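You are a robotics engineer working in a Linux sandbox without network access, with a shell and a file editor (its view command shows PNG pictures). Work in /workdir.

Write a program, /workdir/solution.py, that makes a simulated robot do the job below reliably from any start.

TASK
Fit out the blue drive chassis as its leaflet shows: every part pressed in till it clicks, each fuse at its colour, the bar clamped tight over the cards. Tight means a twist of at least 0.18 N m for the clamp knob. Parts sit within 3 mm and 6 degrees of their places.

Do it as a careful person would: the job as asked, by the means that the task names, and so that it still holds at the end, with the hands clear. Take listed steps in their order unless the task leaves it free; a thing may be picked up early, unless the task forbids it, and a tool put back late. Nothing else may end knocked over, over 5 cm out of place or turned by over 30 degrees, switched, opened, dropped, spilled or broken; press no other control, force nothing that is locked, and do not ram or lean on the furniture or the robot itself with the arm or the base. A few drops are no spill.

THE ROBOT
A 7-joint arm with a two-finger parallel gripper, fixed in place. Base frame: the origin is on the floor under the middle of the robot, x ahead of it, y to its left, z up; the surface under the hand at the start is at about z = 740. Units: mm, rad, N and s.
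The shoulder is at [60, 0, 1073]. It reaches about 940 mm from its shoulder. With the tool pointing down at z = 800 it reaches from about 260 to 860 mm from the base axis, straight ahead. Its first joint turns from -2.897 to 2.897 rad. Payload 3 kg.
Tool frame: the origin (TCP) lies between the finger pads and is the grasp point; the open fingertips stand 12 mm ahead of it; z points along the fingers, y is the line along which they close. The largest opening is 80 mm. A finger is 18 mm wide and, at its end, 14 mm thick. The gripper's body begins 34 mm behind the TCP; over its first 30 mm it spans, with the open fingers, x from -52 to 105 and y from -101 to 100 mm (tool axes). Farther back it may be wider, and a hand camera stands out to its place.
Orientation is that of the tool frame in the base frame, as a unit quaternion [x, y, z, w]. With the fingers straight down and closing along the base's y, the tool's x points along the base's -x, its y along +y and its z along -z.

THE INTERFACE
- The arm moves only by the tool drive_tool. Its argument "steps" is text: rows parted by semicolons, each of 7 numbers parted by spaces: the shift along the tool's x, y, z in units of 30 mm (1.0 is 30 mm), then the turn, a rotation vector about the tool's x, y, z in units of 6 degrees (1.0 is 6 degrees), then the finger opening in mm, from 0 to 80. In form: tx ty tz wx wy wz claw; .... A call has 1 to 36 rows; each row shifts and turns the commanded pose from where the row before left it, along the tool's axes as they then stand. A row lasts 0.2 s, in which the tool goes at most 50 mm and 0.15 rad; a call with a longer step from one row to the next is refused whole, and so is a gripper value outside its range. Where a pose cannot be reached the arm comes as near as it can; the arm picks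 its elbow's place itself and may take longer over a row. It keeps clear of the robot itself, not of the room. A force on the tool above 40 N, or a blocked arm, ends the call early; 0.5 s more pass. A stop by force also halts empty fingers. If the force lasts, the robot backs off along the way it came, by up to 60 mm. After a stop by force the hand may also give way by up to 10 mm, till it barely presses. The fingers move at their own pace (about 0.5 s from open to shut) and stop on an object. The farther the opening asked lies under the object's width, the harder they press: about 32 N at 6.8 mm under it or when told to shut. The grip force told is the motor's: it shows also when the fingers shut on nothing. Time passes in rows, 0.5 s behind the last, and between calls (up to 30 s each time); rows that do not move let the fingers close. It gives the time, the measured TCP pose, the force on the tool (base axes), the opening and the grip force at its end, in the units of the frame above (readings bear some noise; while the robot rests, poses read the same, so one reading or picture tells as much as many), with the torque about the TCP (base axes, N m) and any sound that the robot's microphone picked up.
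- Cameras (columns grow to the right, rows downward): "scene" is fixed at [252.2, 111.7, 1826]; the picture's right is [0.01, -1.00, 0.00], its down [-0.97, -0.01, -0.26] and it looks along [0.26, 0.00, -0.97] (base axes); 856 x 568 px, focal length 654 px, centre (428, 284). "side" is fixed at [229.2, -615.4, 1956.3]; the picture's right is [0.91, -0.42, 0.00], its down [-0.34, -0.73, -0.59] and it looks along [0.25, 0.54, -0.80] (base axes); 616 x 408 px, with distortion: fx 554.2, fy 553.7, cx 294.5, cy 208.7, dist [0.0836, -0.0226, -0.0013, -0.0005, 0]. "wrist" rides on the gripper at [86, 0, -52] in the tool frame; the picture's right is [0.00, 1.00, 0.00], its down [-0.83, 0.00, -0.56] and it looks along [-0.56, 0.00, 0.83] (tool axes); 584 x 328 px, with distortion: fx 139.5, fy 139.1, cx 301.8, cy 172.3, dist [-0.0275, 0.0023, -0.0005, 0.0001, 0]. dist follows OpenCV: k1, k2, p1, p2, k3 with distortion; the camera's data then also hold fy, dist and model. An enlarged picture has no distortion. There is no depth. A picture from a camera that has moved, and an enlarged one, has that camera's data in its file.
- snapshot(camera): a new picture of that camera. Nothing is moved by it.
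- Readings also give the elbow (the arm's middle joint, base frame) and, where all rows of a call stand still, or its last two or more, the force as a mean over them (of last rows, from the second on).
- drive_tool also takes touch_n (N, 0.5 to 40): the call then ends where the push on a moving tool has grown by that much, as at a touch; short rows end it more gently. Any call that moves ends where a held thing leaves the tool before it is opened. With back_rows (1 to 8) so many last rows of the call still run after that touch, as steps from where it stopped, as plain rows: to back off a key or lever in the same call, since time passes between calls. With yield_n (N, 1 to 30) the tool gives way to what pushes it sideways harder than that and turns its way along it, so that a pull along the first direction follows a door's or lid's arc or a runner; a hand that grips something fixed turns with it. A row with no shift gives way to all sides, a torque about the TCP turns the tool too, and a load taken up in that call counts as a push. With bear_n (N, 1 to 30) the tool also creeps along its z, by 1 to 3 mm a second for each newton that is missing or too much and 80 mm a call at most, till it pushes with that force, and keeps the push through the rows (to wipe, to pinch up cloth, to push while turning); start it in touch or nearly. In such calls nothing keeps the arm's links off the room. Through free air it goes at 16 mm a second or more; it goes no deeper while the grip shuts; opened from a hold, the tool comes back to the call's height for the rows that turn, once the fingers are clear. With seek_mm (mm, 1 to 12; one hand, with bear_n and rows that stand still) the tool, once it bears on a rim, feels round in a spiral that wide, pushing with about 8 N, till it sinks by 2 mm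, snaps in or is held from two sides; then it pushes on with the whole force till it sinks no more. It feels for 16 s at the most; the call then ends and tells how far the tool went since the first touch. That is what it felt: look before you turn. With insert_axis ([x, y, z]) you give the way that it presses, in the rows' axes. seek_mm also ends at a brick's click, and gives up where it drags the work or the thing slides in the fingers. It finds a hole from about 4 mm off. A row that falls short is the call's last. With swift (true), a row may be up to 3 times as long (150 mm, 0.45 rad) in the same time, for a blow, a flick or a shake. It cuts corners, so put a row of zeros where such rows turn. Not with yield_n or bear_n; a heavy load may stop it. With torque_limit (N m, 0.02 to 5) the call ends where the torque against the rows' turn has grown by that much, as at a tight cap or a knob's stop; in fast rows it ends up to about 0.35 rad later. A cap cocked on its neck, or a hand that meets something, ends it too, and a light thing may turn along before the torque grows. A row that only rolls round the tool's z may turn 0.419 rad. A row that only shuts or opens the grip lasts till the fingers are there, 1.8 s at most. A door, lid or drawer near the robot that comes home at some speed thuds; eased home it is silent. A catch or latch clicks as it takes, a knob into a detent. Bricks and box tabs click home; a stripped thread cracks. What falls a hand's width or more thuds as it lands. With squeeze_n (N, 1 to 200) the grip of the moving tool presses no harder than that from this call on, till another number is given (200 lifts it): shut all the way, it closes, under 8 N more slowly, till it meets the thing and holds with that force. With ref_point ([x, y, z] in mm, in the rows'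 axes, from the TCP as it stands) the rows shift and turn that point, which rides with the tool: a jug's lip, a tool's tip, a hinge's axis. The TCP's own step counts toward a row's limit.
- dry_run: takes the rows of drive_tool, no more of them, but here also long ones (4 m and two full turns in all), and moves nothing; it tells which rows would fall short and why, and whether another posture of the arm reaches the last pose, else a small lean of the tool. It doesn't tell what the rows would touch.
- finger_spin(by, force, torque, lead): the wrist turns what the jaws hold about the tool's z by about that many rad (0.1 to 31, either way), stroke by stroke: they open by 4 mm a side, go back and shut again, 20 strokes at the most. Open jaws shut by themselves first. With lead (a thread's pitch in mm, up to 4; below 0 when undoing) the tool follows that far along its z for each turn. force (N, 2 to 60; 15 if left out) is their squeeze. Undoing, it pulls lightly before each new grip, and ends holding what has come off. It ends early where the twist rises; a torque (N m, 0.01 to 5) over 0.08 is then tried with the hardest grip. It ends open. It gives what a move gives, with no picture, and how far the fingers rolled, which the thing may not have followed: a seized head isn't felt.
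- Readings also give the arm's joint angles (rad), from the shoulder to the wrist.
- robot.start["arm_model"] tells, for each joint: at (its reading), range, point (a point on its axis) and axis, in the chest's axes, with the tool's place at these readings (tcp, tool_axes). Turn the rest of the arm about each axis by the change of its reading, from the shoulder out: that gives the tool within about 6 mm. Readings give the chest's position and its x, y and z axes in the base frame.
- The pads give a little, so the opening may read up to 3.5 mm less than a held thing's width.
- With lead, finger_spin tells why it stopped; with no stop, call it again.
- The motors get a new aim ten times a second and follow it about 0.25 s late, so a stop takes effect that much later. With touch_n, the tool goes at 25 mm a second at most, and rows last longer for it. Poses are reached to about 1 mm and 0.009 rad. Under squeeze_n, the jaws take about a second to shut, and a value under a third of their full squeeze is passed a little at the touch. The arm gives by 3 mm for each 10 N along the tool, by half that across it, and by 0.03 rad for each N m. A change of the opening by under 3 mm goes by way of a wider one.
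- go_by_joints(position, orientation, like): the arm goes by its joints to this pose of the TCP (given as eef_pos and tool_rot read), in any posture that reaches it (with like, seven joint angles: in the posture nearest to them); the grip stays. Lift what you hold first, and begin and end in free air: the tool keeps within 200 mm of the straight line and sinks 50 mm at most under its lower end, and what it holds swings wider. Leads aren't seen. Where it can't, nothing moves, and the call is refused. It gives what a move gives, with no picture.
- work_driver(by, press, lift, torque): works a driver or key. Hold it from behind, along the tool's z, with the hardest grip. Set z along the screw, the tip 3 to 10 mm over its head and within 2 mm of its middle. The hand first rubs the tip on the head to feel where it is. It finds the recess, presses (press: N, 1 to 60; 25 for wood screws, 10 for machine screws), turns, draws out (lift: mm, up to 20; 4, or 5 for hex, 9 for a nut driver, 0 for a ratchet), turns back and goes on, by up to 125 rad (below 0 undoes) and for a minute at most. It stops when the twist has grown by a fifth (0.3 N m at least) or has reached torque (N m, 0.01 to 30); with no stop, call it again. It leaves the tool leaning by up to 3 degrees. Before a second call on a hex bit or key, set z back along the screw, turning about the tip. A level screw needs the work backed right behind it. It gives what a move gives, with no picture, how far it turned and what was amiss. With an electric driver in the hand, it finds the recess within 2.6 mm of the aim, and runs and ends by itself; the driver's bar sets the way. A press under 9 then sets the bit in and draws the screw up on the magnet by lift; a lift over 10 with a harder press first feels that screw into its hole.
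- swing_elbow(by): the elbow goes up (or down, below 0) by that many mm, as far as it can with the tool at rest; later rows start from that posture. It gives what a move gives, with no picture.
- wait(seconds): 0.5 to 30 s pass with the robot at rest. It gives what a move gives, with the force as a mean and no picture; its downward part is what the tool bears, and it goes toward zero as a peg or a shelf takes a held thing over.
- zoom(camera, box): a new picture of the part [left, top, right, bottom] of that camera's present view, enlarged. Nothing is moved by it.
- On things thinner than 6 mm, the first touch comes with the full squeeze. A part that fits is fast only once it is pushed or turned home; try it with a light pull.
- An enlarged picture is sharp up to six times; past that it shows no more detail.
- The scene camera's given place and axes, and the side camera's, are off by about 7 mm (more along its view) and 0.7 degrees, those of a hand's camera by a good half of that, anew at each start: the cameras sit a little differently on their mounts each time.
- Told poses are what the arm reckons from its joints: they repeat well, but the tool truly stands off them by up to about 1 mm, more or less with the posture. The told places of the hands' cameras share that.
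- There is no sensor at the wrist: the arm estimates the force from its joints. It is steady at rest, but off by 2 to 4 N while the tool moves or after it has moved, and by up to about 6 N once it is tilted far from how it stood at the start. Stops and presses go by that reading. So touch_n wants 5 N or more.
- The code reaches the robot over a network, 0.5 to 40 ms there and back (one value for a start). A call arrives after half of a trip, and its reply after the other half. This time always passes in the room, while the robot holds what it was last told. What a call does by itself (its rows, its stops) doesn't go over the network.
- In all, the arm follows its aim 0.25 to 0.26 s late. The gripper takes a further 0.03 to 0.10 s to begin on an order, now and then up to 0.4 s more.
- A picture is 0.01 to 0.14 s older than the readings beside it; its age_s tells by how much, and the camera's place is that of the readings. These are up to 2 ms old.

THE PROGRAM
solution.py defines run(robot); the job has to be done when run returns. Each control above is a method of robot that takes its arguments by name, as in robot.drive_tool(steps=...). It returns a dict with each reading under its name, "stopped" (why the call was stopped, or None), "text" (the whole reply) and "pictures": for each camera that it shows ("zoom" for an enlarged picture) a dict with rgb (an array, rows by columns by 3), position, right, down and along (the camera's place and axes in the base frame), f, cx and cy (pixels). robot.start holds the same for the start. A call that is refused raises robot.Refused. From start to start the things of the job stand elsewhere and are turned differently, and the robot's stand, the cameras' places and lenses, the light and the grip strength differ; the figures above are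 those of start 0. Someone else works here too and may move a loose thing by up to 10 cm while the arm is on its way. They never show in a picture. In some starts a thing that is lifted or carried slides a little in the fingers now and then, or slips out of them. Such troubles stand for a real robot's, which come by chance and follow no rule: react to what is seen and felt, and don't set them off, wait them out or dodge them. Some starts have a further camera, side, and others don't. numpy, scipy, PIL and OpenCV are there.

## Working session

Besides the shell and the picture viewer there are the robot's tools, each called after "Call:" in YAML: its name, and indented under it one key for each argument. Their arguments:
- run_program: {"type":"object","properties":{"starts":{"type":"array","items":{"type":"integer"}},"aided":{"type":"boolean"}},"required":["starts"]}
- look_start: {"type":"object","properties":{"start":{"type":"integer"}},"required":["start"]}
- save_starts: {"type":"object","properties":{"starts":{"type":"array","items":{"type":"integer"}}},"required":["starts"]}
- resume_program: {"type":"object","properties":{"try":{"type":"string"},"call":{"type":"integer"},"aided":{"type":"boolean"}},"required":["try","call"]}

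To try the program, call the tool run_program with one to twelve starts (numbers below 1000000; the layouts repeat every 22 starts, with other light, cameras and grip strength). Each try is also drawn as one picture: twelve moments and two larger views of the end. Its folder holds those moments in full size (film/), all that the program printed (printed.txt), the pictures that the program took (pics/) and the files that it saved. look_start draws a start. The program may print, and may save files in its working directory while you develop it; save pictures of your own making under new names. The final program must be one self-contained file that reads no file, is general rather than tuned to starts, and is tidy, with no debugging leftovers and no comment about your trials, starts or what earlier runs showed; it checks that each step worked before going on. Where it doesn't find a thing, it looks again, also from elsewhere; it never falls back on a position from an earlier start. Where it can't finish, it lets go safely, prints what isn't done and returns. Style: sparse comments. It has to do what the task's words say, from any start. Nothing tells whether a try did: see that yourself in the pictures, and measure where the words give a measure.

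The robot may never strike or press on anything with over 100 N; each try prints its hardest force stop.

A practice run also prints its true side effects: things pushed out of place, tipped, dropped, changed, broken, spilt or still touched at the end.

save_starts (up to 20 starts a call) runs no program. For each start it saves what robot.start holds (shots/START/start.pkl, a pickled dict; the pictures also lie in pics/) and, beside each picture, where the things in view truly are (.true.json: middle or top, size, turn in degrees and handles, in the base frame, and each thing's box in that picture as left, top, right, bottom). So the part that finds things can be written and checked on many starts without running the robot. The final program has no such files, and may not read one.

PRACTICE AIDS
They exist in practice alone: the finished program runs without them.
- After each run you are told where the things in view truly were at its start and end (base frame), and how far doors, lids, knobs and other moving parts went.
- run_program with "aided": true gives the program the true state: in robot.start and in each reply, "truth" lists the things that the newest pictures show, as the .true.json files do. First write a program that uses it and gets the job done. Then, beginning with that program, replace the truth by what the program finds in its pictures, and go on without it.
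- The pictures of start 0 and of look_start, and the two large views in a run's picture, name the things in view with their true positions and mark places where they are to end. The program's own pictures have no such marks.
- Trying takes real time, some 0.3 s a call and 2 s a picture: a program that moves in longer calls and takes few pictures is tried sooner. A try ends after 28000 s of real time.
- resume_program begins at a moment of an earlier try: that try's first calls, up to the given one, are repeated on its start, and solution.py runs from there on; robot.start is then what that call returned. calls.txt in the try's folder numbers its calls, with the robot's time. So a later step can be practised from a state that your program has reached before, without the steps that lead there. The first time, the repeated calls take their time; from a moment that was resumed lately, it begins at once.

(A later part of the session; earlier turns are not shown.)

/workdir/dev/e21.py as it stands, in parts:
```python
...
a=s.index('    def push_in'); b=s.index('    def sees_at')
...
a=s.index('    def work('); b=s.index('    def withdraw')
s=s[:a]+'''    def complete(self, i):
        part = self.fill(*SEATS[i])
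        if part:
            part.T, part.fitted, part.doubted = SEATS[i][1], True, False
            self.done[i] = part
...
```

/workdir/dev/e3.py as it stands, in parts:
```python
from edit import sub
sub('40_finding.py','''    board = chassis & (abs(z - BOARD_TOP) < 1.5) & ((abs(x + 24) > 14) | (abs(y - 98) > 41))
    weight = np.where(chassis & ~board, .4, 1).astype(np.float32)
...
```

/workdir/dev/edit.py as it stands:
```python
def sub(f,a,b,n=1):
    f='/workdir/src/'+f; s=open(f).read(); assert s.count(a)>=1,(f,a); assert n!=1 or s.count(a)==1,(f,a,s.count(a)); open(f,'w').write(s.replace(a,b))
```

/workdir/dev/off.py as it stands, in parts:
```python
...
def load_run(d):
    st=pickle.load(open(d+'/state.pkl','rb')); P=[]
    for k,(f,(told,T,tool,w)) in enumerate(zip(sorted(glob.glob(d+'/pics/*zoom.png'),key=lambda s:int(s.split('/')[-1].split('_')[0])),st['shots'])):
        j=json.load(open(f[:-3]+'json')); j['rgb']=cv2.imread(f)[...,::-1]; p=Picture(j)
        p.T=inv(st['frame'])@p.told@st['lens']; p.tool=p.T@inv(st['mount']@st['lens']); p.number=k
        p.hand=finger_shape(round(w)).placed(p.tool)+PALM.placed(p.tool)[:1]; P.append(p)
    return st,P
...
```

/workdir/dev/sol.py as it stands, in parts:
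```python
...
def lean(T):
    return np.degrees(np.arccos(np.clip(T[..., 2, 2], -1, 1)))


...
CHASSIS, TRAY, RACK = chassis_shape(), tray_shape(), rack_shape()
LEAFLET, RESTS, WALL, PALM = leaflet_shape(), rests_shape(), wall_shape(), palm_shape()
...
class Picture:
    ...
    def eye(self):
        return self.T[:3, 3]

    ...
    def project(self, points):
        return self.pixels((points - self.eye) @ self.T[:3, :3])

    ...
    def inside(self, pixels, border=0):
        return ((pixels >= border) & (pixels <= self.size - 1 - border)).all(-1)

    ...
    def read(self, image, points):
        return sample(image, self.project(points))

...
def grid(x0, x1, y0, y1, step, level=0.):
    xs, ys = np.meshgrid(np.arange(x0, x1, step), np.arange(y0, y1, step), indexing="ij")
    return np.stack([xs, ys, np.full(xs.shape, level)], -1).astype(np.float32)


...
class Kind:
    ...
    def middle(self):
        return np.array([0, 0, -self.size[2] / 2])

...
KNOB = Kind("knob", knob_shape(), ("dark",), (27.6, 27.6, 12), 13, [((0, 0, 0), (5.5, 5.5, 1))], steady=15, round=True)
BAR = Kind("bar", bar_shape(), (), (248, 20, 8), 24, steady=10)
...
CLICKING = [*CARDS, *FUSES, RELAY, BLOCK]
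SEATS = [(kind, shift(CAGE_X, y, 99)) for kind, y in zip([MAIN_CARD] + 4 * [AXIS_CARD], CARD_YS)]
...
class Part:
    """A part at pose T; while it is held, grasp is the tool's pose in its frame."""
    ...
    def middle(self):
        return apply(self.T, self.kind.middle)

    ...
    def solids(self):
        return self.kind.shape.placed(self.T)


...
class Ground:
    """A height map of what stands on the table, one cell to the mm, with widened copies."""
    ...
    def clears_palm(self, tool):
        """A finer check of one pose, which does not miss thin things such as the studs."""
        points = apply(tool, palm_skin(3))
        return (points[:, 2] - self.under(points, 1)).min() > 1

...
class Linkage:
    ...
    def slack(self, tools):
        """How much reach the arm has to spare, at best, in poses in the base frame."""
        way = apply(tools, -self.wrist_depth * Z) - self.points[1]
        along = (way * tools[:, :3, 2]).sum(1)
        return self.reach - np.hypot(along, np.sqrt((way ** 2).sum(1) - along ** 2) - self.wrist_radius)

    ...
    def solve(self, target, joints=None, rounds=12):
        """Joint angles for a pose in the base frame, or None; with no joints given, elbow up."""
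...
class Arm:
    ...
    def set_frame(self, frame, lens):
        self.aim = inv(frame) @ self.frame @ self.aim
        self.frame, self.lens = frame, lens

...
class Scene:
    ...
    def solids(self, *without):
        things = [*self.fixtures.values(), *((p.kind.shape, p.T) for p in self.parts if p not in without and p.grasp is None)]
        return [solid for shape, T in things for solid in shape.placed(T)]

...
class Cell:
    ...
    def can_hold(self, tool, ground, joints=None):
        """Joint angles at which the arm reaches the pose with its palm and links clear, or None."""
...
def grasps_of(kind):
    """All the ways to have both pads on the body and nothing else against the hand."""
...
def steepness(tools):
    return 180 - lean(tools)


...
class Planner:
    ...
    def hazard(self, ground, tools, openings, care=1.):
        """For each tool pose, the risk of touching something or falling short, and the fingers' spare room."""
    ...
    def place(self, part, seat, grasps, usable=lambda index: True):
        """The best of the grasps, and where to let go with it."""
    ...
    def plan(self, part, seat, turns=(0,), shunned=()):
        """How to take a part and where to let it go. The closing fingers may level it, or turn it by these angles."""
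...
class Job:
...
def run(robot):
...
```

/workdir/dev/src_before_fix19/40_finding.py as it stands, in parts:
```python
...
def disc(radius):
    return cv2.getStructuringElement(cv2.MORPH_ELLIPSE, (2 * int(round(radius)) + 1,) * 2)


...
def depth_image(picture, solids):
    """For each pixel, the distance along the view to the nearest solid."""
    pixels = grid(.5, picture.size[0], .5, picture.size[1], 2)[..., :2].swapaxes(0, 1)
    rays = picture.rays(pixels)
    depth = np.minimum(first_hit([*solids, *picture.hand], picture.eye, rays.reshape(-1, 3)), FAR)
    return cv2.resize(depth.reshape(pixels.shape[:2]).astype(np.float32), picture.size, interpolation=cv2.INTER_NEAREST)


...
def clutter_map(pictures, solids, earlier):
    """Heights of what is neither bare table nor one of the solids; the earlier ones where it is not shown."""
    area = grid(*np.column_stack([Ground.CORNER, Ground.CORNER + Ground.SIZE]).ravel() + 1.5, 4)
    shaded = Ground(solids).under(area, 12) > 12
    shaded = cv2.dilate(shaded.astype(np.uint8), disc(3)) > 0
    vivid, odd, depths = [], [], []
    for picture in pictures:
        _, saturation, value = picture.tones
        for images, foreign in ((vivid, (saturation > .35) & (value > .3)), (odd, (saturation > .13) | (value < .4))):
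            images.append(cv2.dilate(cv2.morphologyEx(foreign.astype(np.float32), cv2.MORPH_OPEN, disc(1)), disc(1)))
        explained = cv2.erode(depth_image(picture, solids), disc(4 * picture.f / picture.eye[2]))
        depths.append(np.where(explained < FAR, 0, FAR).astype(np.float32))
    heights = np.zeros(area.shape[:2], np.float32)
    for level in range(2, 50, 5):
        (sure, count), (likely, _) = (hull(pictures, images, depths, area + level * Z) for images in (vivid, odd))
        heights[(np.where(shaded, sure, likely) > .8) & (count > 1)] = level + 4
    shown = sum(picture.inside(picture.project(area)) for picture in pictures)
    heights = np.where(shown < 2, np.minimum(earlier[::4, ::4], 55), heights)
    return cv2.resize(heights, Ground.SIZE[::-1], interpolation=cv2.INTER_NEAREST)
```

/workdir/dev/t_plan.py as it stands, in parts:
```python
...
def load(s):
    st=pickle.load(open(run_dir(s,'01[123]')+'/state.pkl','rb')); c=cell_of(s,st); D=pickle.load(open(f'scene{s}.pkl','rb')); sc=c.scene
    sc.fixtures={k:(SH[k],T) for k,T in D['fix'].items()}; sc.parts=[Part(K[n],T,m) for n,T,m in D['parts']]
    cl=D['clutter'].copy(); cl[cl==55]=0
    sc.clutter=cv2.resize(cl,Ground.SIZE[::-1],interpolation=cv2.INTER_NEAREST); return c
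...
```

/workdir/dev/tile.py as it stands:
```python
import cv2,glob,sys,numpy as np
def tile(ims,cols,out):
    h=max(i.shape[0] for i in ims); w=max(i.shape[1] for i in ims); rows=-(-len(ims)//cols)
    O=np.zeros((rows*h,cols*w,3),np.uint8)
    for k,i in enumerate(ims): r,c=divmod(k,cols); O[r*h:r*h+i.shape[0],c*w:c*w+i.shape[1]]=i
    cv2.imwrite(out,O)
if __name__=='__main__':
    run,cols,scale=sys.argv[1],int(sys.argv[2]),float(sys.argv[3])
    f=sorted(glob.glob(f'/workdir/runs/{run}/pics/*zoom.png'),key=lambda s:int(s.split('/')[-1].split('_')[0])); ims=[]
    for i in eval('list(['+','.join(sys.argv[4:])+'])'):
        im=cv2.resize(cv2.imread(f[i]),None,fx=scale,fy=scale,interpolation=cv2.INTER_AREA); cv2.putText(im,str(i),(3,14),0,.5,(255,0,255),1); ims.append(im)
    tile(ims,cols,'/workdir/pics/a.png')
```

```bash
cd /workdir/dev; cat t_plan.py; cat > t_k.py <<'E'
from off import *
import sys
d='/workdir/runs/021_start25'
st=pickle.load(open(d+'/state.pkl','rb'))
class R: start=pickle.load(open('/workdir/shots/25/start.pkl','rb'))
job=Job(R); job.arm.set_frame(st['frame'],st['lens']); sc=job.scene
K={k.name:k for k in CLICKING+[BAR,KNOB]}
sc.clutter=cv2.resize(st['clutter'],Ground.SIZE[::-1],interpolation=cv2.INTER_NEAREST)
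S={'chassis':CHASSIS,'wall':WALL,'leaflet':LEAFLET,'other leaflet':LEAFLET,'tray':TRAY,'rack':RACK,'rests':RESTS}
sc.fixtures={k:(S[k],T) for k,T in st['fix'].items()}
sc.parts=[Part(K[n],T,m) for n,T,m in st['parts']]
g=sc.ground()
im=np.clip(g.height*2.5,0,255).astype(np.uint8)[::-1,::-1]
cv2.imwrite('/workdir/pics/a.png',cv2.applyColorMap(im,cv2.COLORMAP_TURBO))
knob=[p for p in sc.parts if p.kind is KNOB and p.middle[2]<50][0]
print(knob.middle, job.planner.plan(knob,SEATS[-1][1]))
ground=sc.ground(knob); G=grasps_of(KNOB); tools=knob.T@G.poses; tools=tools[steepness(tools)<56]
sl=job.arm.linkage.slack(job.arm.frame@tools); print(len(tools),(sl>3).sum(),sl.max())
risk,room=job.planner.hazard(ground,tools,np.full(len(tools),31.)); ok=np.isfinite(risk); print(ok.sum())
print([(steepness(t).round(),round(r,1),ground.clears_palm(t),job.arm.linkage.solve(job.arm.frame@t) is not None, job.cell.can_hold(t,ground) is not None) for t,r in zip(tools[ok][::max(1,ok.sum()//20)],risk[ok][::max(1,ok.sum()//20)])])
E
python3 t_k.py
```

```text
from t_stock import *
K={k.name:k for k in SMALL_PARTS+CARDS+[BAR]}
SH={'chassis':CHASSIS,'wall':WALL,'leaflet':LEAFLET,'other leaflet':LEAFLET,'tray':TRAY,'rack':RACK,'rests':RESTS}
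def load(s):
    st=pickle.load(open(run_dir(s,'01[123]')+'/state.pkl','rb')); c=cell_of(s,st); D=pickle.load(open(f'scene{s}.pkl','rb')); sc=c.scene
    sc.fixtures={k:(SH[k],T) for k,T in D['fix'].items()}; sc.parts=[Part(K[n],T,m) for n,T,m in D['parts']]
    cl=D['clutter'].copy(); cl[cl==55]=0
    sc.clutter=cv2.resize(cl,Ground.SIZE[::-1],interpolation=cv2.INTER_NEAREST); return c
def desc(p,part):
    g=p.grasp; ax='XY'[int(abs(g[1,1])>.7)]
    return f"[{p.cost:.1f} {ax} t{steepness(p.pick):.0f} o{p.opening:.0f}->{'home' if p.home else 'up%.0f@%.0f,%.0f'%(lean(p.place),*p.place[:2,3])} t{steepness(p.place@g):.0f}]"
def one(s):
    c=load(s); sc=c.scene; pl=Planner(c); out=[]; t=time.time()
    for kind,seat in SEATS:
        line=[]
        for step in range(4):
            P=[p for p in sc.parts if p.kind is kind and not p.fitted]
            if not P: break
            plans=[]
            for p in sorted(P,key=lambda p:lean(p.T)):
                x=pl.plan(p,seat)
                if x: plans.append((x,p))
                if x and x.cost<3: break
            if not plans or min(x[0].cost for x in plans)>26:
                plans+=[x for x in [(pl.plan(p,seat,(-45,-30,-20,-10,10,20,30)),p) for p in P] if x[0]]; line.append('turn')
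            if not plans: line.append(f'NONE {[(p.middle.round(),p.T[2,:3]) for p in P]}'); sc.parts.remove(P[0]); sc.parts.append(Part(kind,seat,fitted=True)); break
            plan,part=min(plans,key=lambda x:x[0].cost); line.append(desc(plan,part)+(f"{part.middle.round()}{part.T[2,:3]}" if plan.cost>8 and not step else ''))
            part.T=plan.place
            if plan.home: part.fitted=True; break
            up=np.eye(3)[abs(part.T[2,:3]).argmax()]; lev=swing(part.T[:3,:3]@up*np.sign(part.T[2,:3]@up),Z)
            part.T=shift(*part.middle)@spin(lev)@shift(*-part.middle)@part.T
        if len(line)>1 or (line and (not plans or plan.cost>4)) or s==VERB: out.append(f"   {kind.name}: {' '.join(line)}")
    return f"{s} t{time.time()-t:.0f}\n"+'\n'.join(out)
VERB=0
if __name__=='__main__':
    for r in Pool(2).imap(one,eval(sys.argv[1])): print(re.sub(r'(?<=\S) +',' ',r),flush=True)
[131.88 310.13  11.06] None
30960 3020 28.17557468074733
0
[]
```

View /workdir/pics/a.png

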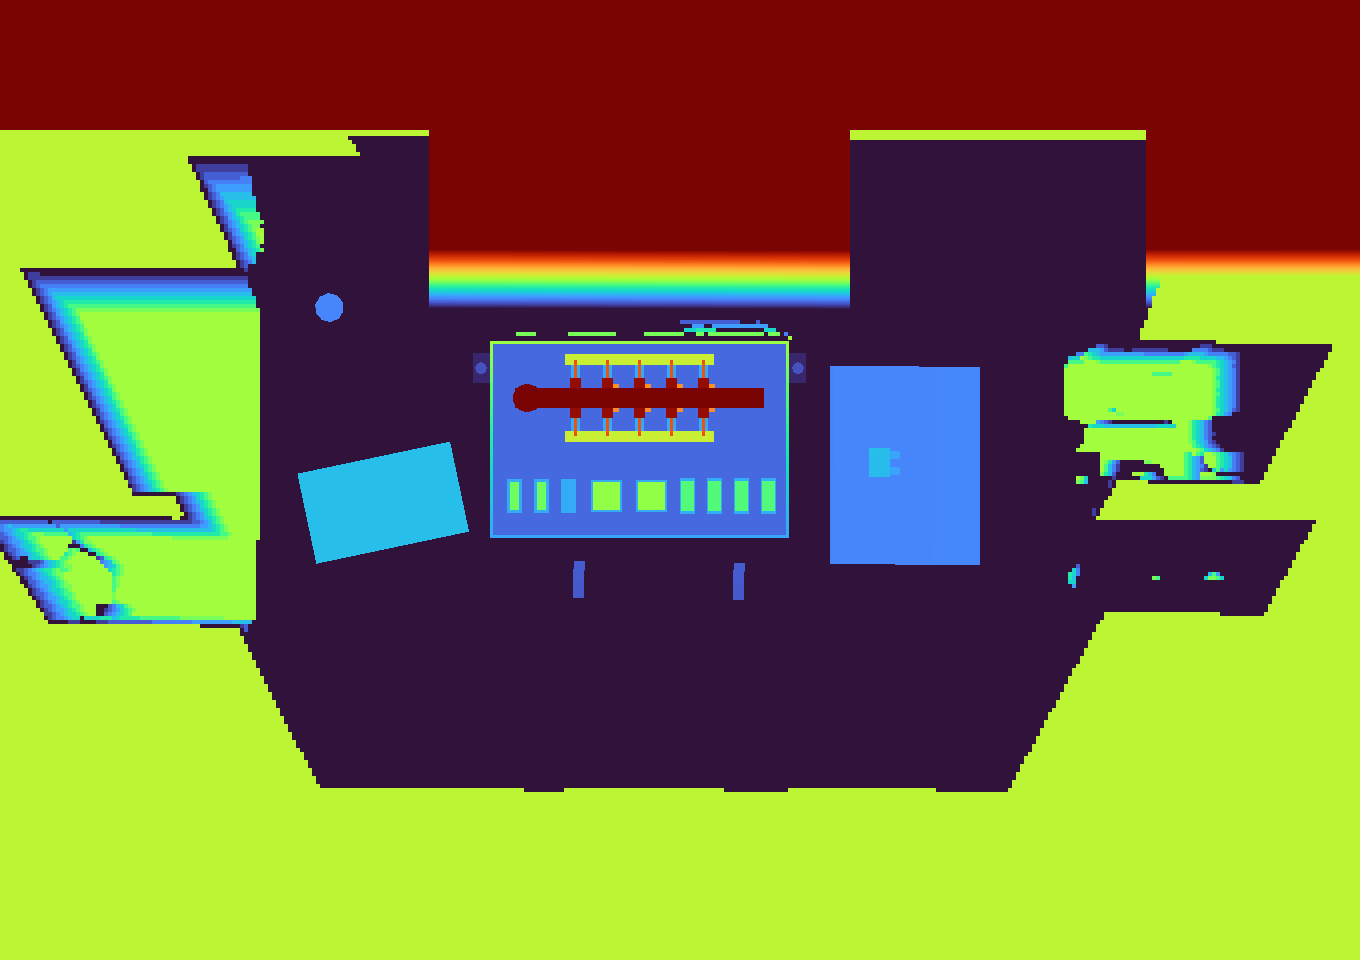

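```bash
cd /workdir; python3 - <<'E'
import cv2,sys
sys.path.insert(0,'dev')
from tile import tile
ims=[cv2.imread('shots/25/pics/000_scene.png'),cv2.imread('shots/25/pics/000_side.png') if __import__('os').path.exists('shots/25/pics/000_side.png') else cv2.imread('shots/3/pics/000_scene.png'),cv2.imread('shots/22/pics/000_scene.png'),cv2.imread('shots/27/pics/000_scene.png')]
tile(ims,2,'pics/a.png')
E
```

```text
(no output)
```

View /workdir/pics/a.png

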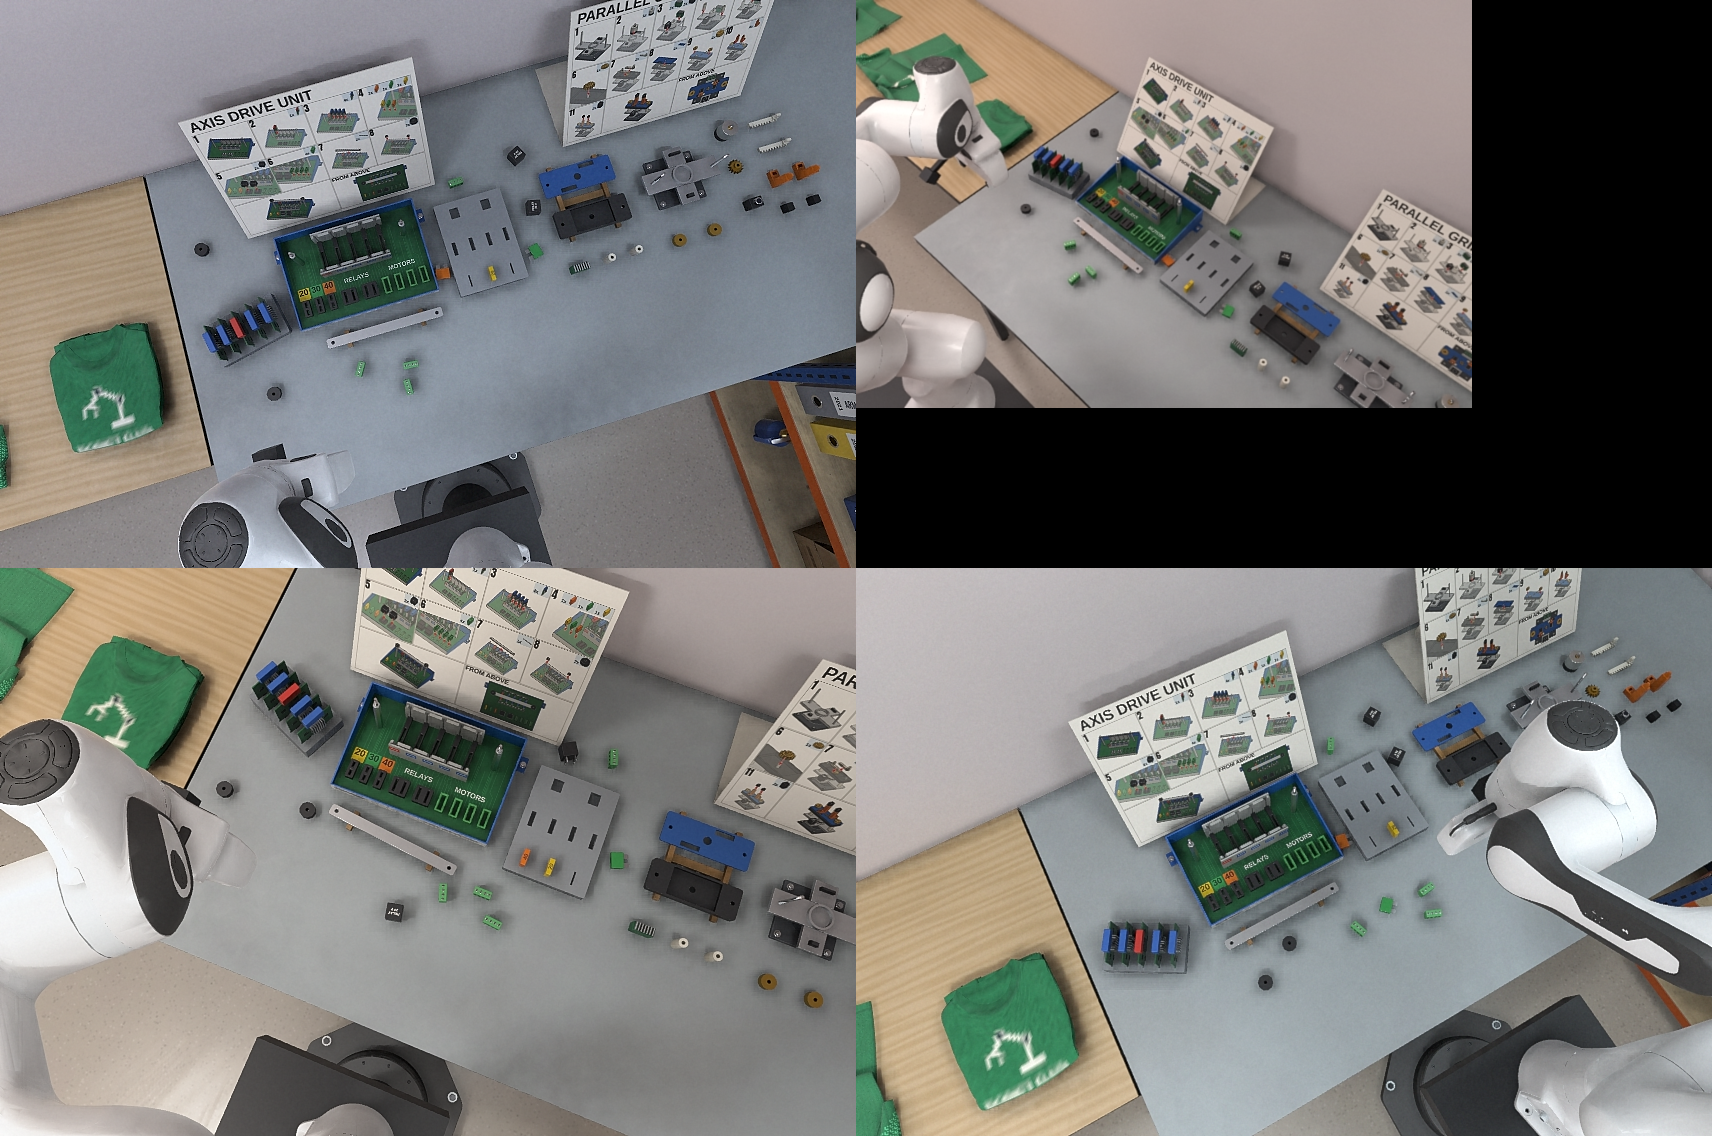

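```bash
cd /workdir/dev; cat > t_w.py <<'E'
from off import *
ims=[]
for d in ['021_start25','021_start22','021_start26','019_start27','019_start34','019_start42','018_start1','018_start9']:
    st,P=load_run('/workdir/runs/'+d)
    for p in P[7:18]:
        pts=grid(-100,200,395,425,5).reshape(-1,3); ok=p.inside(p.project(pts),3)
        if ok.sum()>100:
            v=[p.read(t,pts[ok]) for t in p.tones]
            print(d,p.number,[np.percentile(x,(10,50,90)).round(2).tolist() for x in v])
    ims.append(P[16].rgb[...,::-1])
tile(ims,3,'/workdir/pics/a.png')
E
python3 t_w.py | sed 's/0000[0-9]*//g; s/9999[0-9]*//g'
```

```text
021_start25 15 [[27.12, 31.49, 32.44], [0.06, 0.33, 0.35], [0.26, 1.18, 1.24]]
021_start25 16 [[26.57, 31.83, 32.49], [0.05, 0.33, 0.35], [0.39, 1.17, 1.22]]
021_start25 17 [[31.28, 31.99, 78.27], [0.02, 0.33, 0.35], [0.48, 1.2, 1.25]]
021_start22 15 [[31.21, 32.47, 36.03], [0.07, 0.33, 0.35], [0.31, 1.17, 1.21]]
021_start22 16 [[29.25, 32.52, 33.34], [0.08, 0.33, 0.36], [0.34, 1.15, 1.19]]
021_start22 17 [[31.69, 32.57, 34.19], [0.05, 0.34, 0.36], [0.41, 1.19, 1.24]]
021_start26 15 [[30.83, 32.09, 67.96], [0.03, 0.35, 0.37], [0.46, 1.11, 1.18]]
021_start26 16 [[30.74, 31.87, 53.75], [0.03, 0.34, 0.36], [0.5, 1.14, 1.19]]
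021_start26 17 [[31.35, 32.44, 152.89], [0.04, 0.34, 0.36], [0.34, 1.15, 1.23]]
019_start27 15 [[30.36, 32.19, 220.17], [0.02, 0.34, 0.4], [0.42, 1.15, 1.22]]
019_start27 16 [[30.73, 32.42, 33.64], [0.03, 0.34, 0.36], [0.63, 1.15, 1.23]]
019_start27 17 [[31.62, 32.69, 220.63], [0.01, 0.33, 0.35], [0.44, 1.18, 1.24]]
019_start34 15 [[31.81, 32.67, 106.79], [0.03, 0.34, 0.39], [0.47, 1.15, 1.23]]
019_start34 16 [[31.5, 32.76, 33.58], [0.03, 0.35, 0.37], [0.58, 1.15, 1.21]]
019_start34 17 [[32.52, 33.18, 41.49], [0.01, 0.35, 0.37], [0.6, 1.25, 1.31]]
019_start42 15 [[30.86, 31.77, 32.7], [0.02, 0.32, 0.35], [0.55, 1.19, 1.25]]
019_start42 16 [[30.85, 32.08, 32.9], [0.01, 0.33, 0.36], [0.46, 1.18, 1.23]]
019_start42 17 [[31.16, 32.15, 49.06], [0.01, 0.32, 0.36], [0.43, 1.18, 1.24]]
018_start1 15 [[31.58, 32.21, 220.69], [0.05, 0.35, 0.37], [0.34, 1.16, 1.21]]
018_start1 16 [[31.66, 32.21, 147.97], [0.02, 0.35, 0.37], [0.46, 1.18, 1.24]]
018_start1 17 [[32.02, 32.6, 158.85], [0.02, 0.35, 0.37], [0.47, 1.21, 1.27]]
018_start9 7 [[26.06, 32.46, 33.18], [0.04, 0.34, 0.35], [0.63, 1.11, 1.16]]
018_start9 15 [[26.36, 33.04, 35.08], [0.03, 0.33, 0.36], [0.58, 1.2, 1.25]]
018_start9 16 [[28.29, 33.54, 34.88], [0.04, 0.33, 0.35], [0.61, 1.17, 1.21]]
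018_start9 17 [[32.93, 34.08, 86.19], [0.02, 0.32, 0.34], [0.51, 1.15, 1.2]]
```

```bash
cd /workdir/dev; cat > e22.py <<'E'
from edit import sub
sub('40_finding.py','''        _, saturation, value = picture.tones
        for images, foreign in ((vivid, (saturation > .35) & (value > .3)), (odd, (saturation > .13) | (value < .4))):
            images.append(cv2.dilate(cv2.morphologyEx(foreign.astype(np.float32), cv2.MORPH_OPEN, disc(1)), disc(1)))
        explained = cv2.erode(depth_image(picture, solids), disc(4 * picture.f / picture.eye[2]))
''','''        (hue, saturation, value), scale = picture.tones, picture.f / picture.eye[2]
        wood = ((abs(hue - 32) < 8) & (abs(saturation - .33) < .15)).astype(np.uint8)
        bare = cv2.dilate(cv2.erode(wood, disc(12 * scale)), disc(17 * scale)) > 0
        for images, foreign in ((vivid, (saturation > .35) & (value > .3)), (odd, (saturation > .13) | (value < .4))):
            images.append(cv2.dilate(cv2.morphologyEx((foreign & ~bare).astype(np.float32), cv2.MORPH_OPEN, disc(1)), disc(1)))
        explained = cv2.erode(depth_image(picture, solids), disc(4 * scale))
''')
E
python3 e22.py; cd ..; ./build.sh dev; cd dev; cat > rs.py <<'E'
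from off import *
K={k.name:k for k in CLICKING+[BAR,KNOB]}
S={'chassis':CHASSIS,'wall':WALL,'leaflet':LEAFLET,'other leaflet':LEAFLET,'tray':TRAY,'rack':RACK,'rests':RESTS}
def job_of(run):
    d='/workdir/runs/'+run; n=int(run.split('start')[1])
    st,P=load_run(d)
    class R: start=pickle.load(open(f'/workdir/shots/{n if n<40 else n%22}/start.pkl','rb'))
    job=Job(R); job.arm.set_frame(st['frame'],st['lens']); sc=job.scene
    sc.clutter=cv2.resize(st['clutter'],Ground.SIZE[::-1],interpolation=cv2.INTER_NEAREST)
    sc.fixtures={k:(S[k],T) for k,T in st['fix'].items()}
    sc.parts=[Part(K[n],T,m) for n,T,m in st['parts']]
    return job,st,P
def show(g):
    im=np.clip(g.height*2.5,0,255).astype(np.uint8)[::-1,::-1]
    cv2.imwrite('/workdir/pics/a.png',cv2.applyColorMap(im,cv2.COLORMAP_TURBO))
E
cat > t_k.py <<'E'
from rs import *
job,st,P=job_of('021_start25'); sc=job.scene
cl=clutter_map(P[7:18],sc.solids(),np.full(Ground.SIZE,95,np.float32))
sc.clutter[:,1050:]=cl[:,1050:]
show(sc.ground())
knob=[p for p in sc.parts if p.kind is KNOB and p.middle[2]<50][0]
p=job.planner.plan(knob,SEATS[-1][1]); print(p and (p.cost,p.home,steepness(p.pick),p.place[:3,3],lean(p.place)))
E
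python3 t_k.py
```

```text
2413 solution.py
(np.float64(12.272008244820213), False, np.float64(35.08502469185774), array([-220.,  230.,   17.]), np.float64(0.0))
```

View /workdir/pics/a.png

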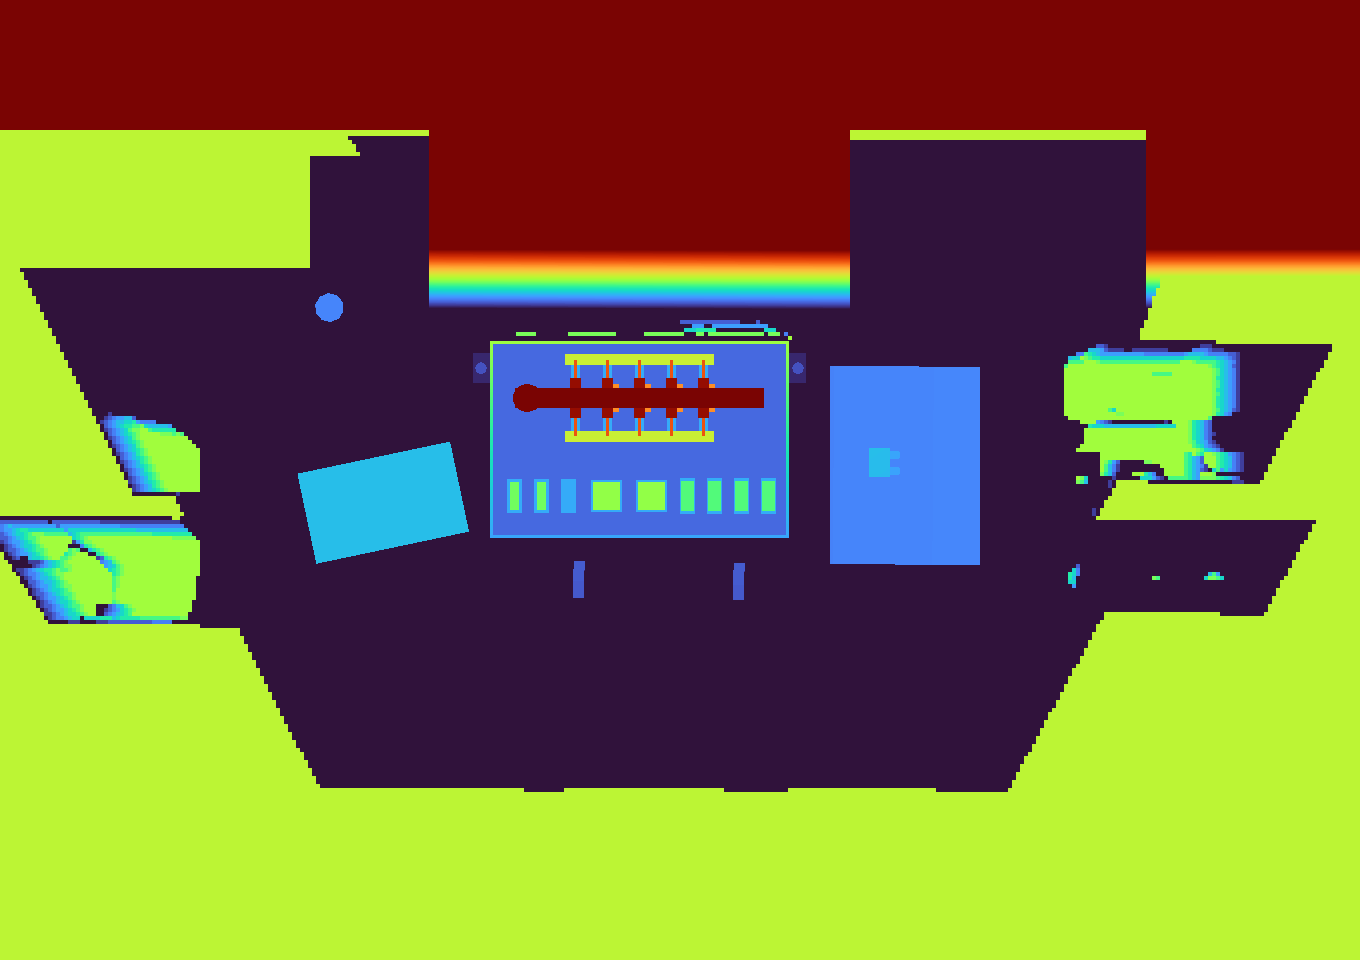

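```bash
cd /workdir; cat build.sh; wc -l src/*; cat src/80_hand*
```

```text
#!/bin/bash
cd /workdir
if [ "$1" = dev ]; then cat src/[0-9]*.py $2 > solution.py; else cat src/[0-9]*.py | grep -v '#dbg$' > solution.py; fi
cat src/[0-9]*.py > dev/sol.py
python3 -c "import solution" && wc -l solution.py
   213 src/10_geometry.py
   170 src/20_models.py
   270 src/30_vision.py
   138 src/35_parts.py
   265 src/40_finding.py
    85 src/45_ground.py
   212 src/50_arm.py
   120 src/55_scene.py
   172 src/60_cell.py
   154 src/65_finder.py
   238 src/70_planner.py
   198 src/80_hand.py
   178 src/90_job.py
  2413 total
# ---------------------------------------------------------------- handling parts

class Hand:
    """Takes a part, keeps an eye on how it sits in the fingers, and makes it fast."""

    def __init__(self, cell):
        self.cell, self.arm, self.scene = cell, cell.arm, cell.scene
        self.origin, self.unseen = None, []

    def feel_down(self, way, force=12.):
        """Moves till something is met, and tells how much of the way is left."""
        arm = self.arm
        goal, before = arm.aim[:3, 3] + way, arm.force
        for _ in range(3):
            stopped = arm.nudge(goal - arm.aim[:3, 3], 5, touch_n=force)
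            self.cell.check_load()
            if not stopped or norm(arm.force - before) > 5:
                break
        return unit(way) @ (goal - arm.tool[:3, 3])

    def sight(self, part):
        """The part as a picture from just above shows it; raises if it is no longer there."""
        picture = self.arm.photograph(part.middle, 2 if part.kind is BAR else 3.5)
        shape, others, upward = part.kind.shape, self.scene.around(part.middle, part), part.T[2, :3] ** 2
        spread = np.r_[1.5 - 1.2 * upward, .015 + .025 * upward]
        tries = [fit(shape, T, [picture], spread, (2, 1.2, .8, .6), others)[0]
                 for T in (part.T, slide_onto(shape, part.T, picture, 5, others))]
        marks = [support(shape, T, picture, others) for T in tries]
        best = int(marks[1].sum() > 1.2 * marks[0].sum())
        note("sight", picture.number, part.kind.name, untwist(inv(part.T) @ tries[best]) * (1, 1, 1, 57, 57, 57), len(marks[best]), marks[best].mean())  #dbg
        if len(marks[best]) < 30:
            return part.T
        if marks[best].mean() > .4 and norm(apply(tries[best], part.kind.middle) - part.middle) < 3.5:
            return tries[best]
        if any(norm(part.middle - point) < 1.5 for point in self.unseen):
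            return part.T
        self.unseen.append(part.middle)
        self.scene.doubt(part)
        raise Trouble(f"the {part.kind.name} is no longer where it was")

    def take(self, part, plan):
        arm, up = self.arm, approach(plan.pick)
        tips = apply(plan.pick, finger_skin(round(plan.opening)))[:, 2].min()
        rise = up * max(4, (part.levels.max() + 3 - tips) / up[2])
        self.cell.travel(shift(*rise + 14 * Z) @ plan.pick, plan.opening)
        pick = self.sight(part) @ inv(part.T) @ plan.pick
        self.scene.doubt(part)
        arm.move(shift(*rise) @ pick)
        arm.settle(shift(*rise) @ pick, within=.4 if plan.opening < plan.span + 8 else .8)
        arrived = self.feel_down(-rise) < 3
        if arrived:
            arm.grip(0)
        if not (arrived and -2.4 < arm.width - plan.span < 1):
            arm.grip(max(plan.opening, arm.width + 3.3 * arrived))
            arm.nudge(rise + 10 * Z, 8)
            part.merit = 0
            raise Trouble(f"the fingers did not get hold of the {part.kind.name}")
        part.grasp = plan.grasp @ twist(untwist(inv(pick) @ arm.tool) * (1, 0, 1, 0, 1, 0))
        self.cell.load, self.origin = part, arm.tool
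        lifted = shift(z=part.kind.sink + 12) @ arm.aim
        stuck = arm.move(lifted, 8, touch_n=20)
        self.cell.check_load()
        if stuck:
            arm.move(self.origin, 8)
            self.let_go()
            raise Trouble(f"the {part.kind.name} would not lift")
        self.cell.follow([lifted] * 2)

    def inspect(self, part):
        """Measures how the part sits in the fingers. Returns the picture, how clear it is, and the change."""
        kind, corners = part.kind, part.kind.shape.corners
        picture = self.arm.photograph(apply(self.arm.tool @ inv(part.grasp), corners.mean(0)), 2.6 if kind in SMALL_PARTS else 1.7)
        if kind is BAR:
            return picture, 1, 0
        merit, T = held_pose(kind, part.grasp, picture)
        change = norm(apply(T, corners) - apply(picture.tool @ inv(part.grasp), corners), axis=1).max()
        note("in hand", picture.number, kind.name, untwist(inv(picture.tool) @ T @ part.grasp) * (1, 1, 1, 57, 57, 57), "merit", merit, "moved", change)  #dbg
        INHAND.append((picture.number, kind.name, T))  #dbg
        if merit < .25:
            return picture, merit, 0
        part.grasp = inv(T) @ picture.tool
        return picture, merit, change

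    def release(self, T):
        """Notes that the held part is now loose, at about this pose."""
        part, self.cell.load = self.cell.load, None
        part.T, part.grasp = T, None
        self.scene.doubt(part)

    def let_go(self, by=3.4):
        """Opens the fingers and draws them off the part."""
        arm, part = self.arm, self.cell.load
        self.release(arm.tool @ inv(part.grasp))
        arm.grip(arm.width + by)
        tips = apply(arm.tool, finger_skin(round(arm.opening)))[:, 2].min()
        arm.nudge(approach(arm.tool) * max(6, part.levels.max() + 8 - tips), 6)

    def way_back(self, part):
        """The pose in which the held part goes back to where it was taken."""
        T = self.origin @ inv(part.grasp)
        return shift(z=max(0, part.levels.min() - apply(T, part.kind.shape.corners)[:, 2].min())) @ T

    def set_down(self, part, place):
        arm, above = self.arm, (part.kind.sink + 2) * Z
        arm.move(shift(*above) @ place @ part.grasp)
        arm.settle(shift(*above) @ place @ part.grasp, apply(inv(part.grasp), part.kind.middle), .5)
        self.feel_down(-above - .8 * Z, 8)
        room = self.scene.ground().finger_room(shift(z=1) @ arm.tool[None], arm.width + 3)[0]
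        self.let_go(3.4 + np.clip(room, 0, 8))

    def hover(self, part, place):
        """A tool pose over the place, in which the held part and the fingers are clear."""
        tools = np.array([shift(z=part.kind.sink + height) @ place @ part.grasp for height in range(12, 43, 6)])
        return tools[np.argmax(self.scene.ground().finger_room(tools, self.arm.width) >= 3)]

    def push_in(self, part, seat):
        """Lowers the part into its seat as far as the fingers can take it; tells whether it went in."""
        arm, kind = self.arm, part.kind
        goal, enough, force = {BLOCK: (7, 8.4, 12), BAR: (0, 11, 10), KNOB: (4, 9.5, 8)}.get(kind, (-4, 0, 18))
        over, foot = shift(z=kind.sink + 2) @ seat @ part.grasp, apply(inv(part.grasp), kind.shape.corners[:, 2].min() * Z)
        drop = (over - arm.aim)[2, 3] * Z
        arm.snapped = False
        arm.move(shift(*-drop) @ over)
        arm.settle(shift(*-drop) @ over, foot, .5)
        if self.feel_down(drop) < 2:
            arm.settle(over, foot, degrees=.25 if kind is BAR else .5)
            self.feel_down((goal - kind.sink - 2) * Z, force)
        height = (arm.tool @ inv(part.grasp) - seat)[2, 3]
        note("pushed to", height, arm.snapped)  #dbg
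        if not arm.snapped and height > enough:
            axis = [round(float(v), 4) for v in -arm.aim[2, :3]]
            arm.drive([arm.aim] * 2, bear_n=25 if force > 12 else 10, seek_mm=3, insert_axis=axis)
            arm.aim = arm.tool
            self.cell.check_load()
            height = (arm.tool @ inv(part.grasp) - seat)[2, 3]
            note("sought to", height, arm.snapped)  #dbg
        return arm.snapped or height < max(enough, 4)

    def sees_at(self, part, seat, heights):
        """Whether a picture from here shows the part in its seat, within this range of heights."""
        kind, others = part.kind, self.scene.around(seat[:3, 3], part)
        picture = self.arm.photograph(apply(seat, kind.middle), 2 if kind is BAR else 3.5)
        tries = [fit(kind.shape, shift(z=height) @ seat, [picture], (.5, .5, 1.5, .015, .015, .015), (2, 1.2, .8, .6), others)[0]
                 for height in (0, 3.5, 7)]
        merit, T = max(((close_merit(kind, T, picture, others), T) for T in tries), key=lambda found: found[0])
        note("seen", picture.number, kind.name, untwist(inv(seat) @ T) * (1, 1, 1, 57, 57, 57), merit)  #dbg
        INHAND.append((picture.number, kind.name, T))  #dbg
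        return merit > .45 and sits_in(kind, T, seat, heights)

    def press(self, seat):
        """Presses on a part's top with shut fingers till it clicks; tells whether it is then at its level."""
        arm, over = self.arm, shift(*seat[:3, 3] + 25 * Z) @ DOWN
        arm.snapped = False
        for force in (15, 25, 35):
            self.cell.travel(over, 0)
            arm.settle(over, within=.6)
            height = self.feel_down(-(13 + .3 * force) * Z, force) - .3 * force
            note("pressed", height, arm.snapped)  #dbg
            arm.nudge(20 * Z, 10)
            if arm.snapped:
                return True
        return -5 < height < 2.5

    def tighten(self, seat, hold, sweep):
        """Turns a knob down its stud in strokes; tells whether it ended tight.

        The jaws are the torque limiter. They ride over the knob's corners at 0.25 to 0.35 N m,
        which shows in their opening.
        """
        arm, slips = self.arm, 0

        def tool(angle, height=0.):
            return seat @ shift(z=height) @ turn(Z, -angle) @ hold

        def arc(first, last, sinking):
            return [tool(angle, -sinking * angle / sweep) for angle in np.linspace(first, last, abs(last - first) // 8 + 2)]

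        self.cell.travel(tool(0, 24), KNOB_OPENING)
        arm.settle(tool(0, 24), within=.5)
        if self.feel_down(-24 * Z) > 3:
            raise Trouble("the fingers did not get round the knob")
        for _ in range(3000 // sweep):
            widths, arm.opening = [], 0
            for first, last in ((0, sweep - 30), (sweep - 30, sweep - 15), (sweep - 15, sweep)):
                stopped = arm.drive(arc(first, last, 1), squeeze_n=26)
                widths.append(arm.width)
                if stopped:
                    break
            note("stroke", widths, arm.reading["ft_torque"], stopped)  #dbg
            slips = slips + 1 if np.ptp(widths) > .9 else 0
            arm.grip(KNOB_OPENING, squeeze_n=200)
            if slips == 2 or stopped or min(widths) < 22:
                break
            self.cell.follow(arc(sweep, 0, 0))
        arm.nudge(24 * Z, 8)
        return slips == 2
```

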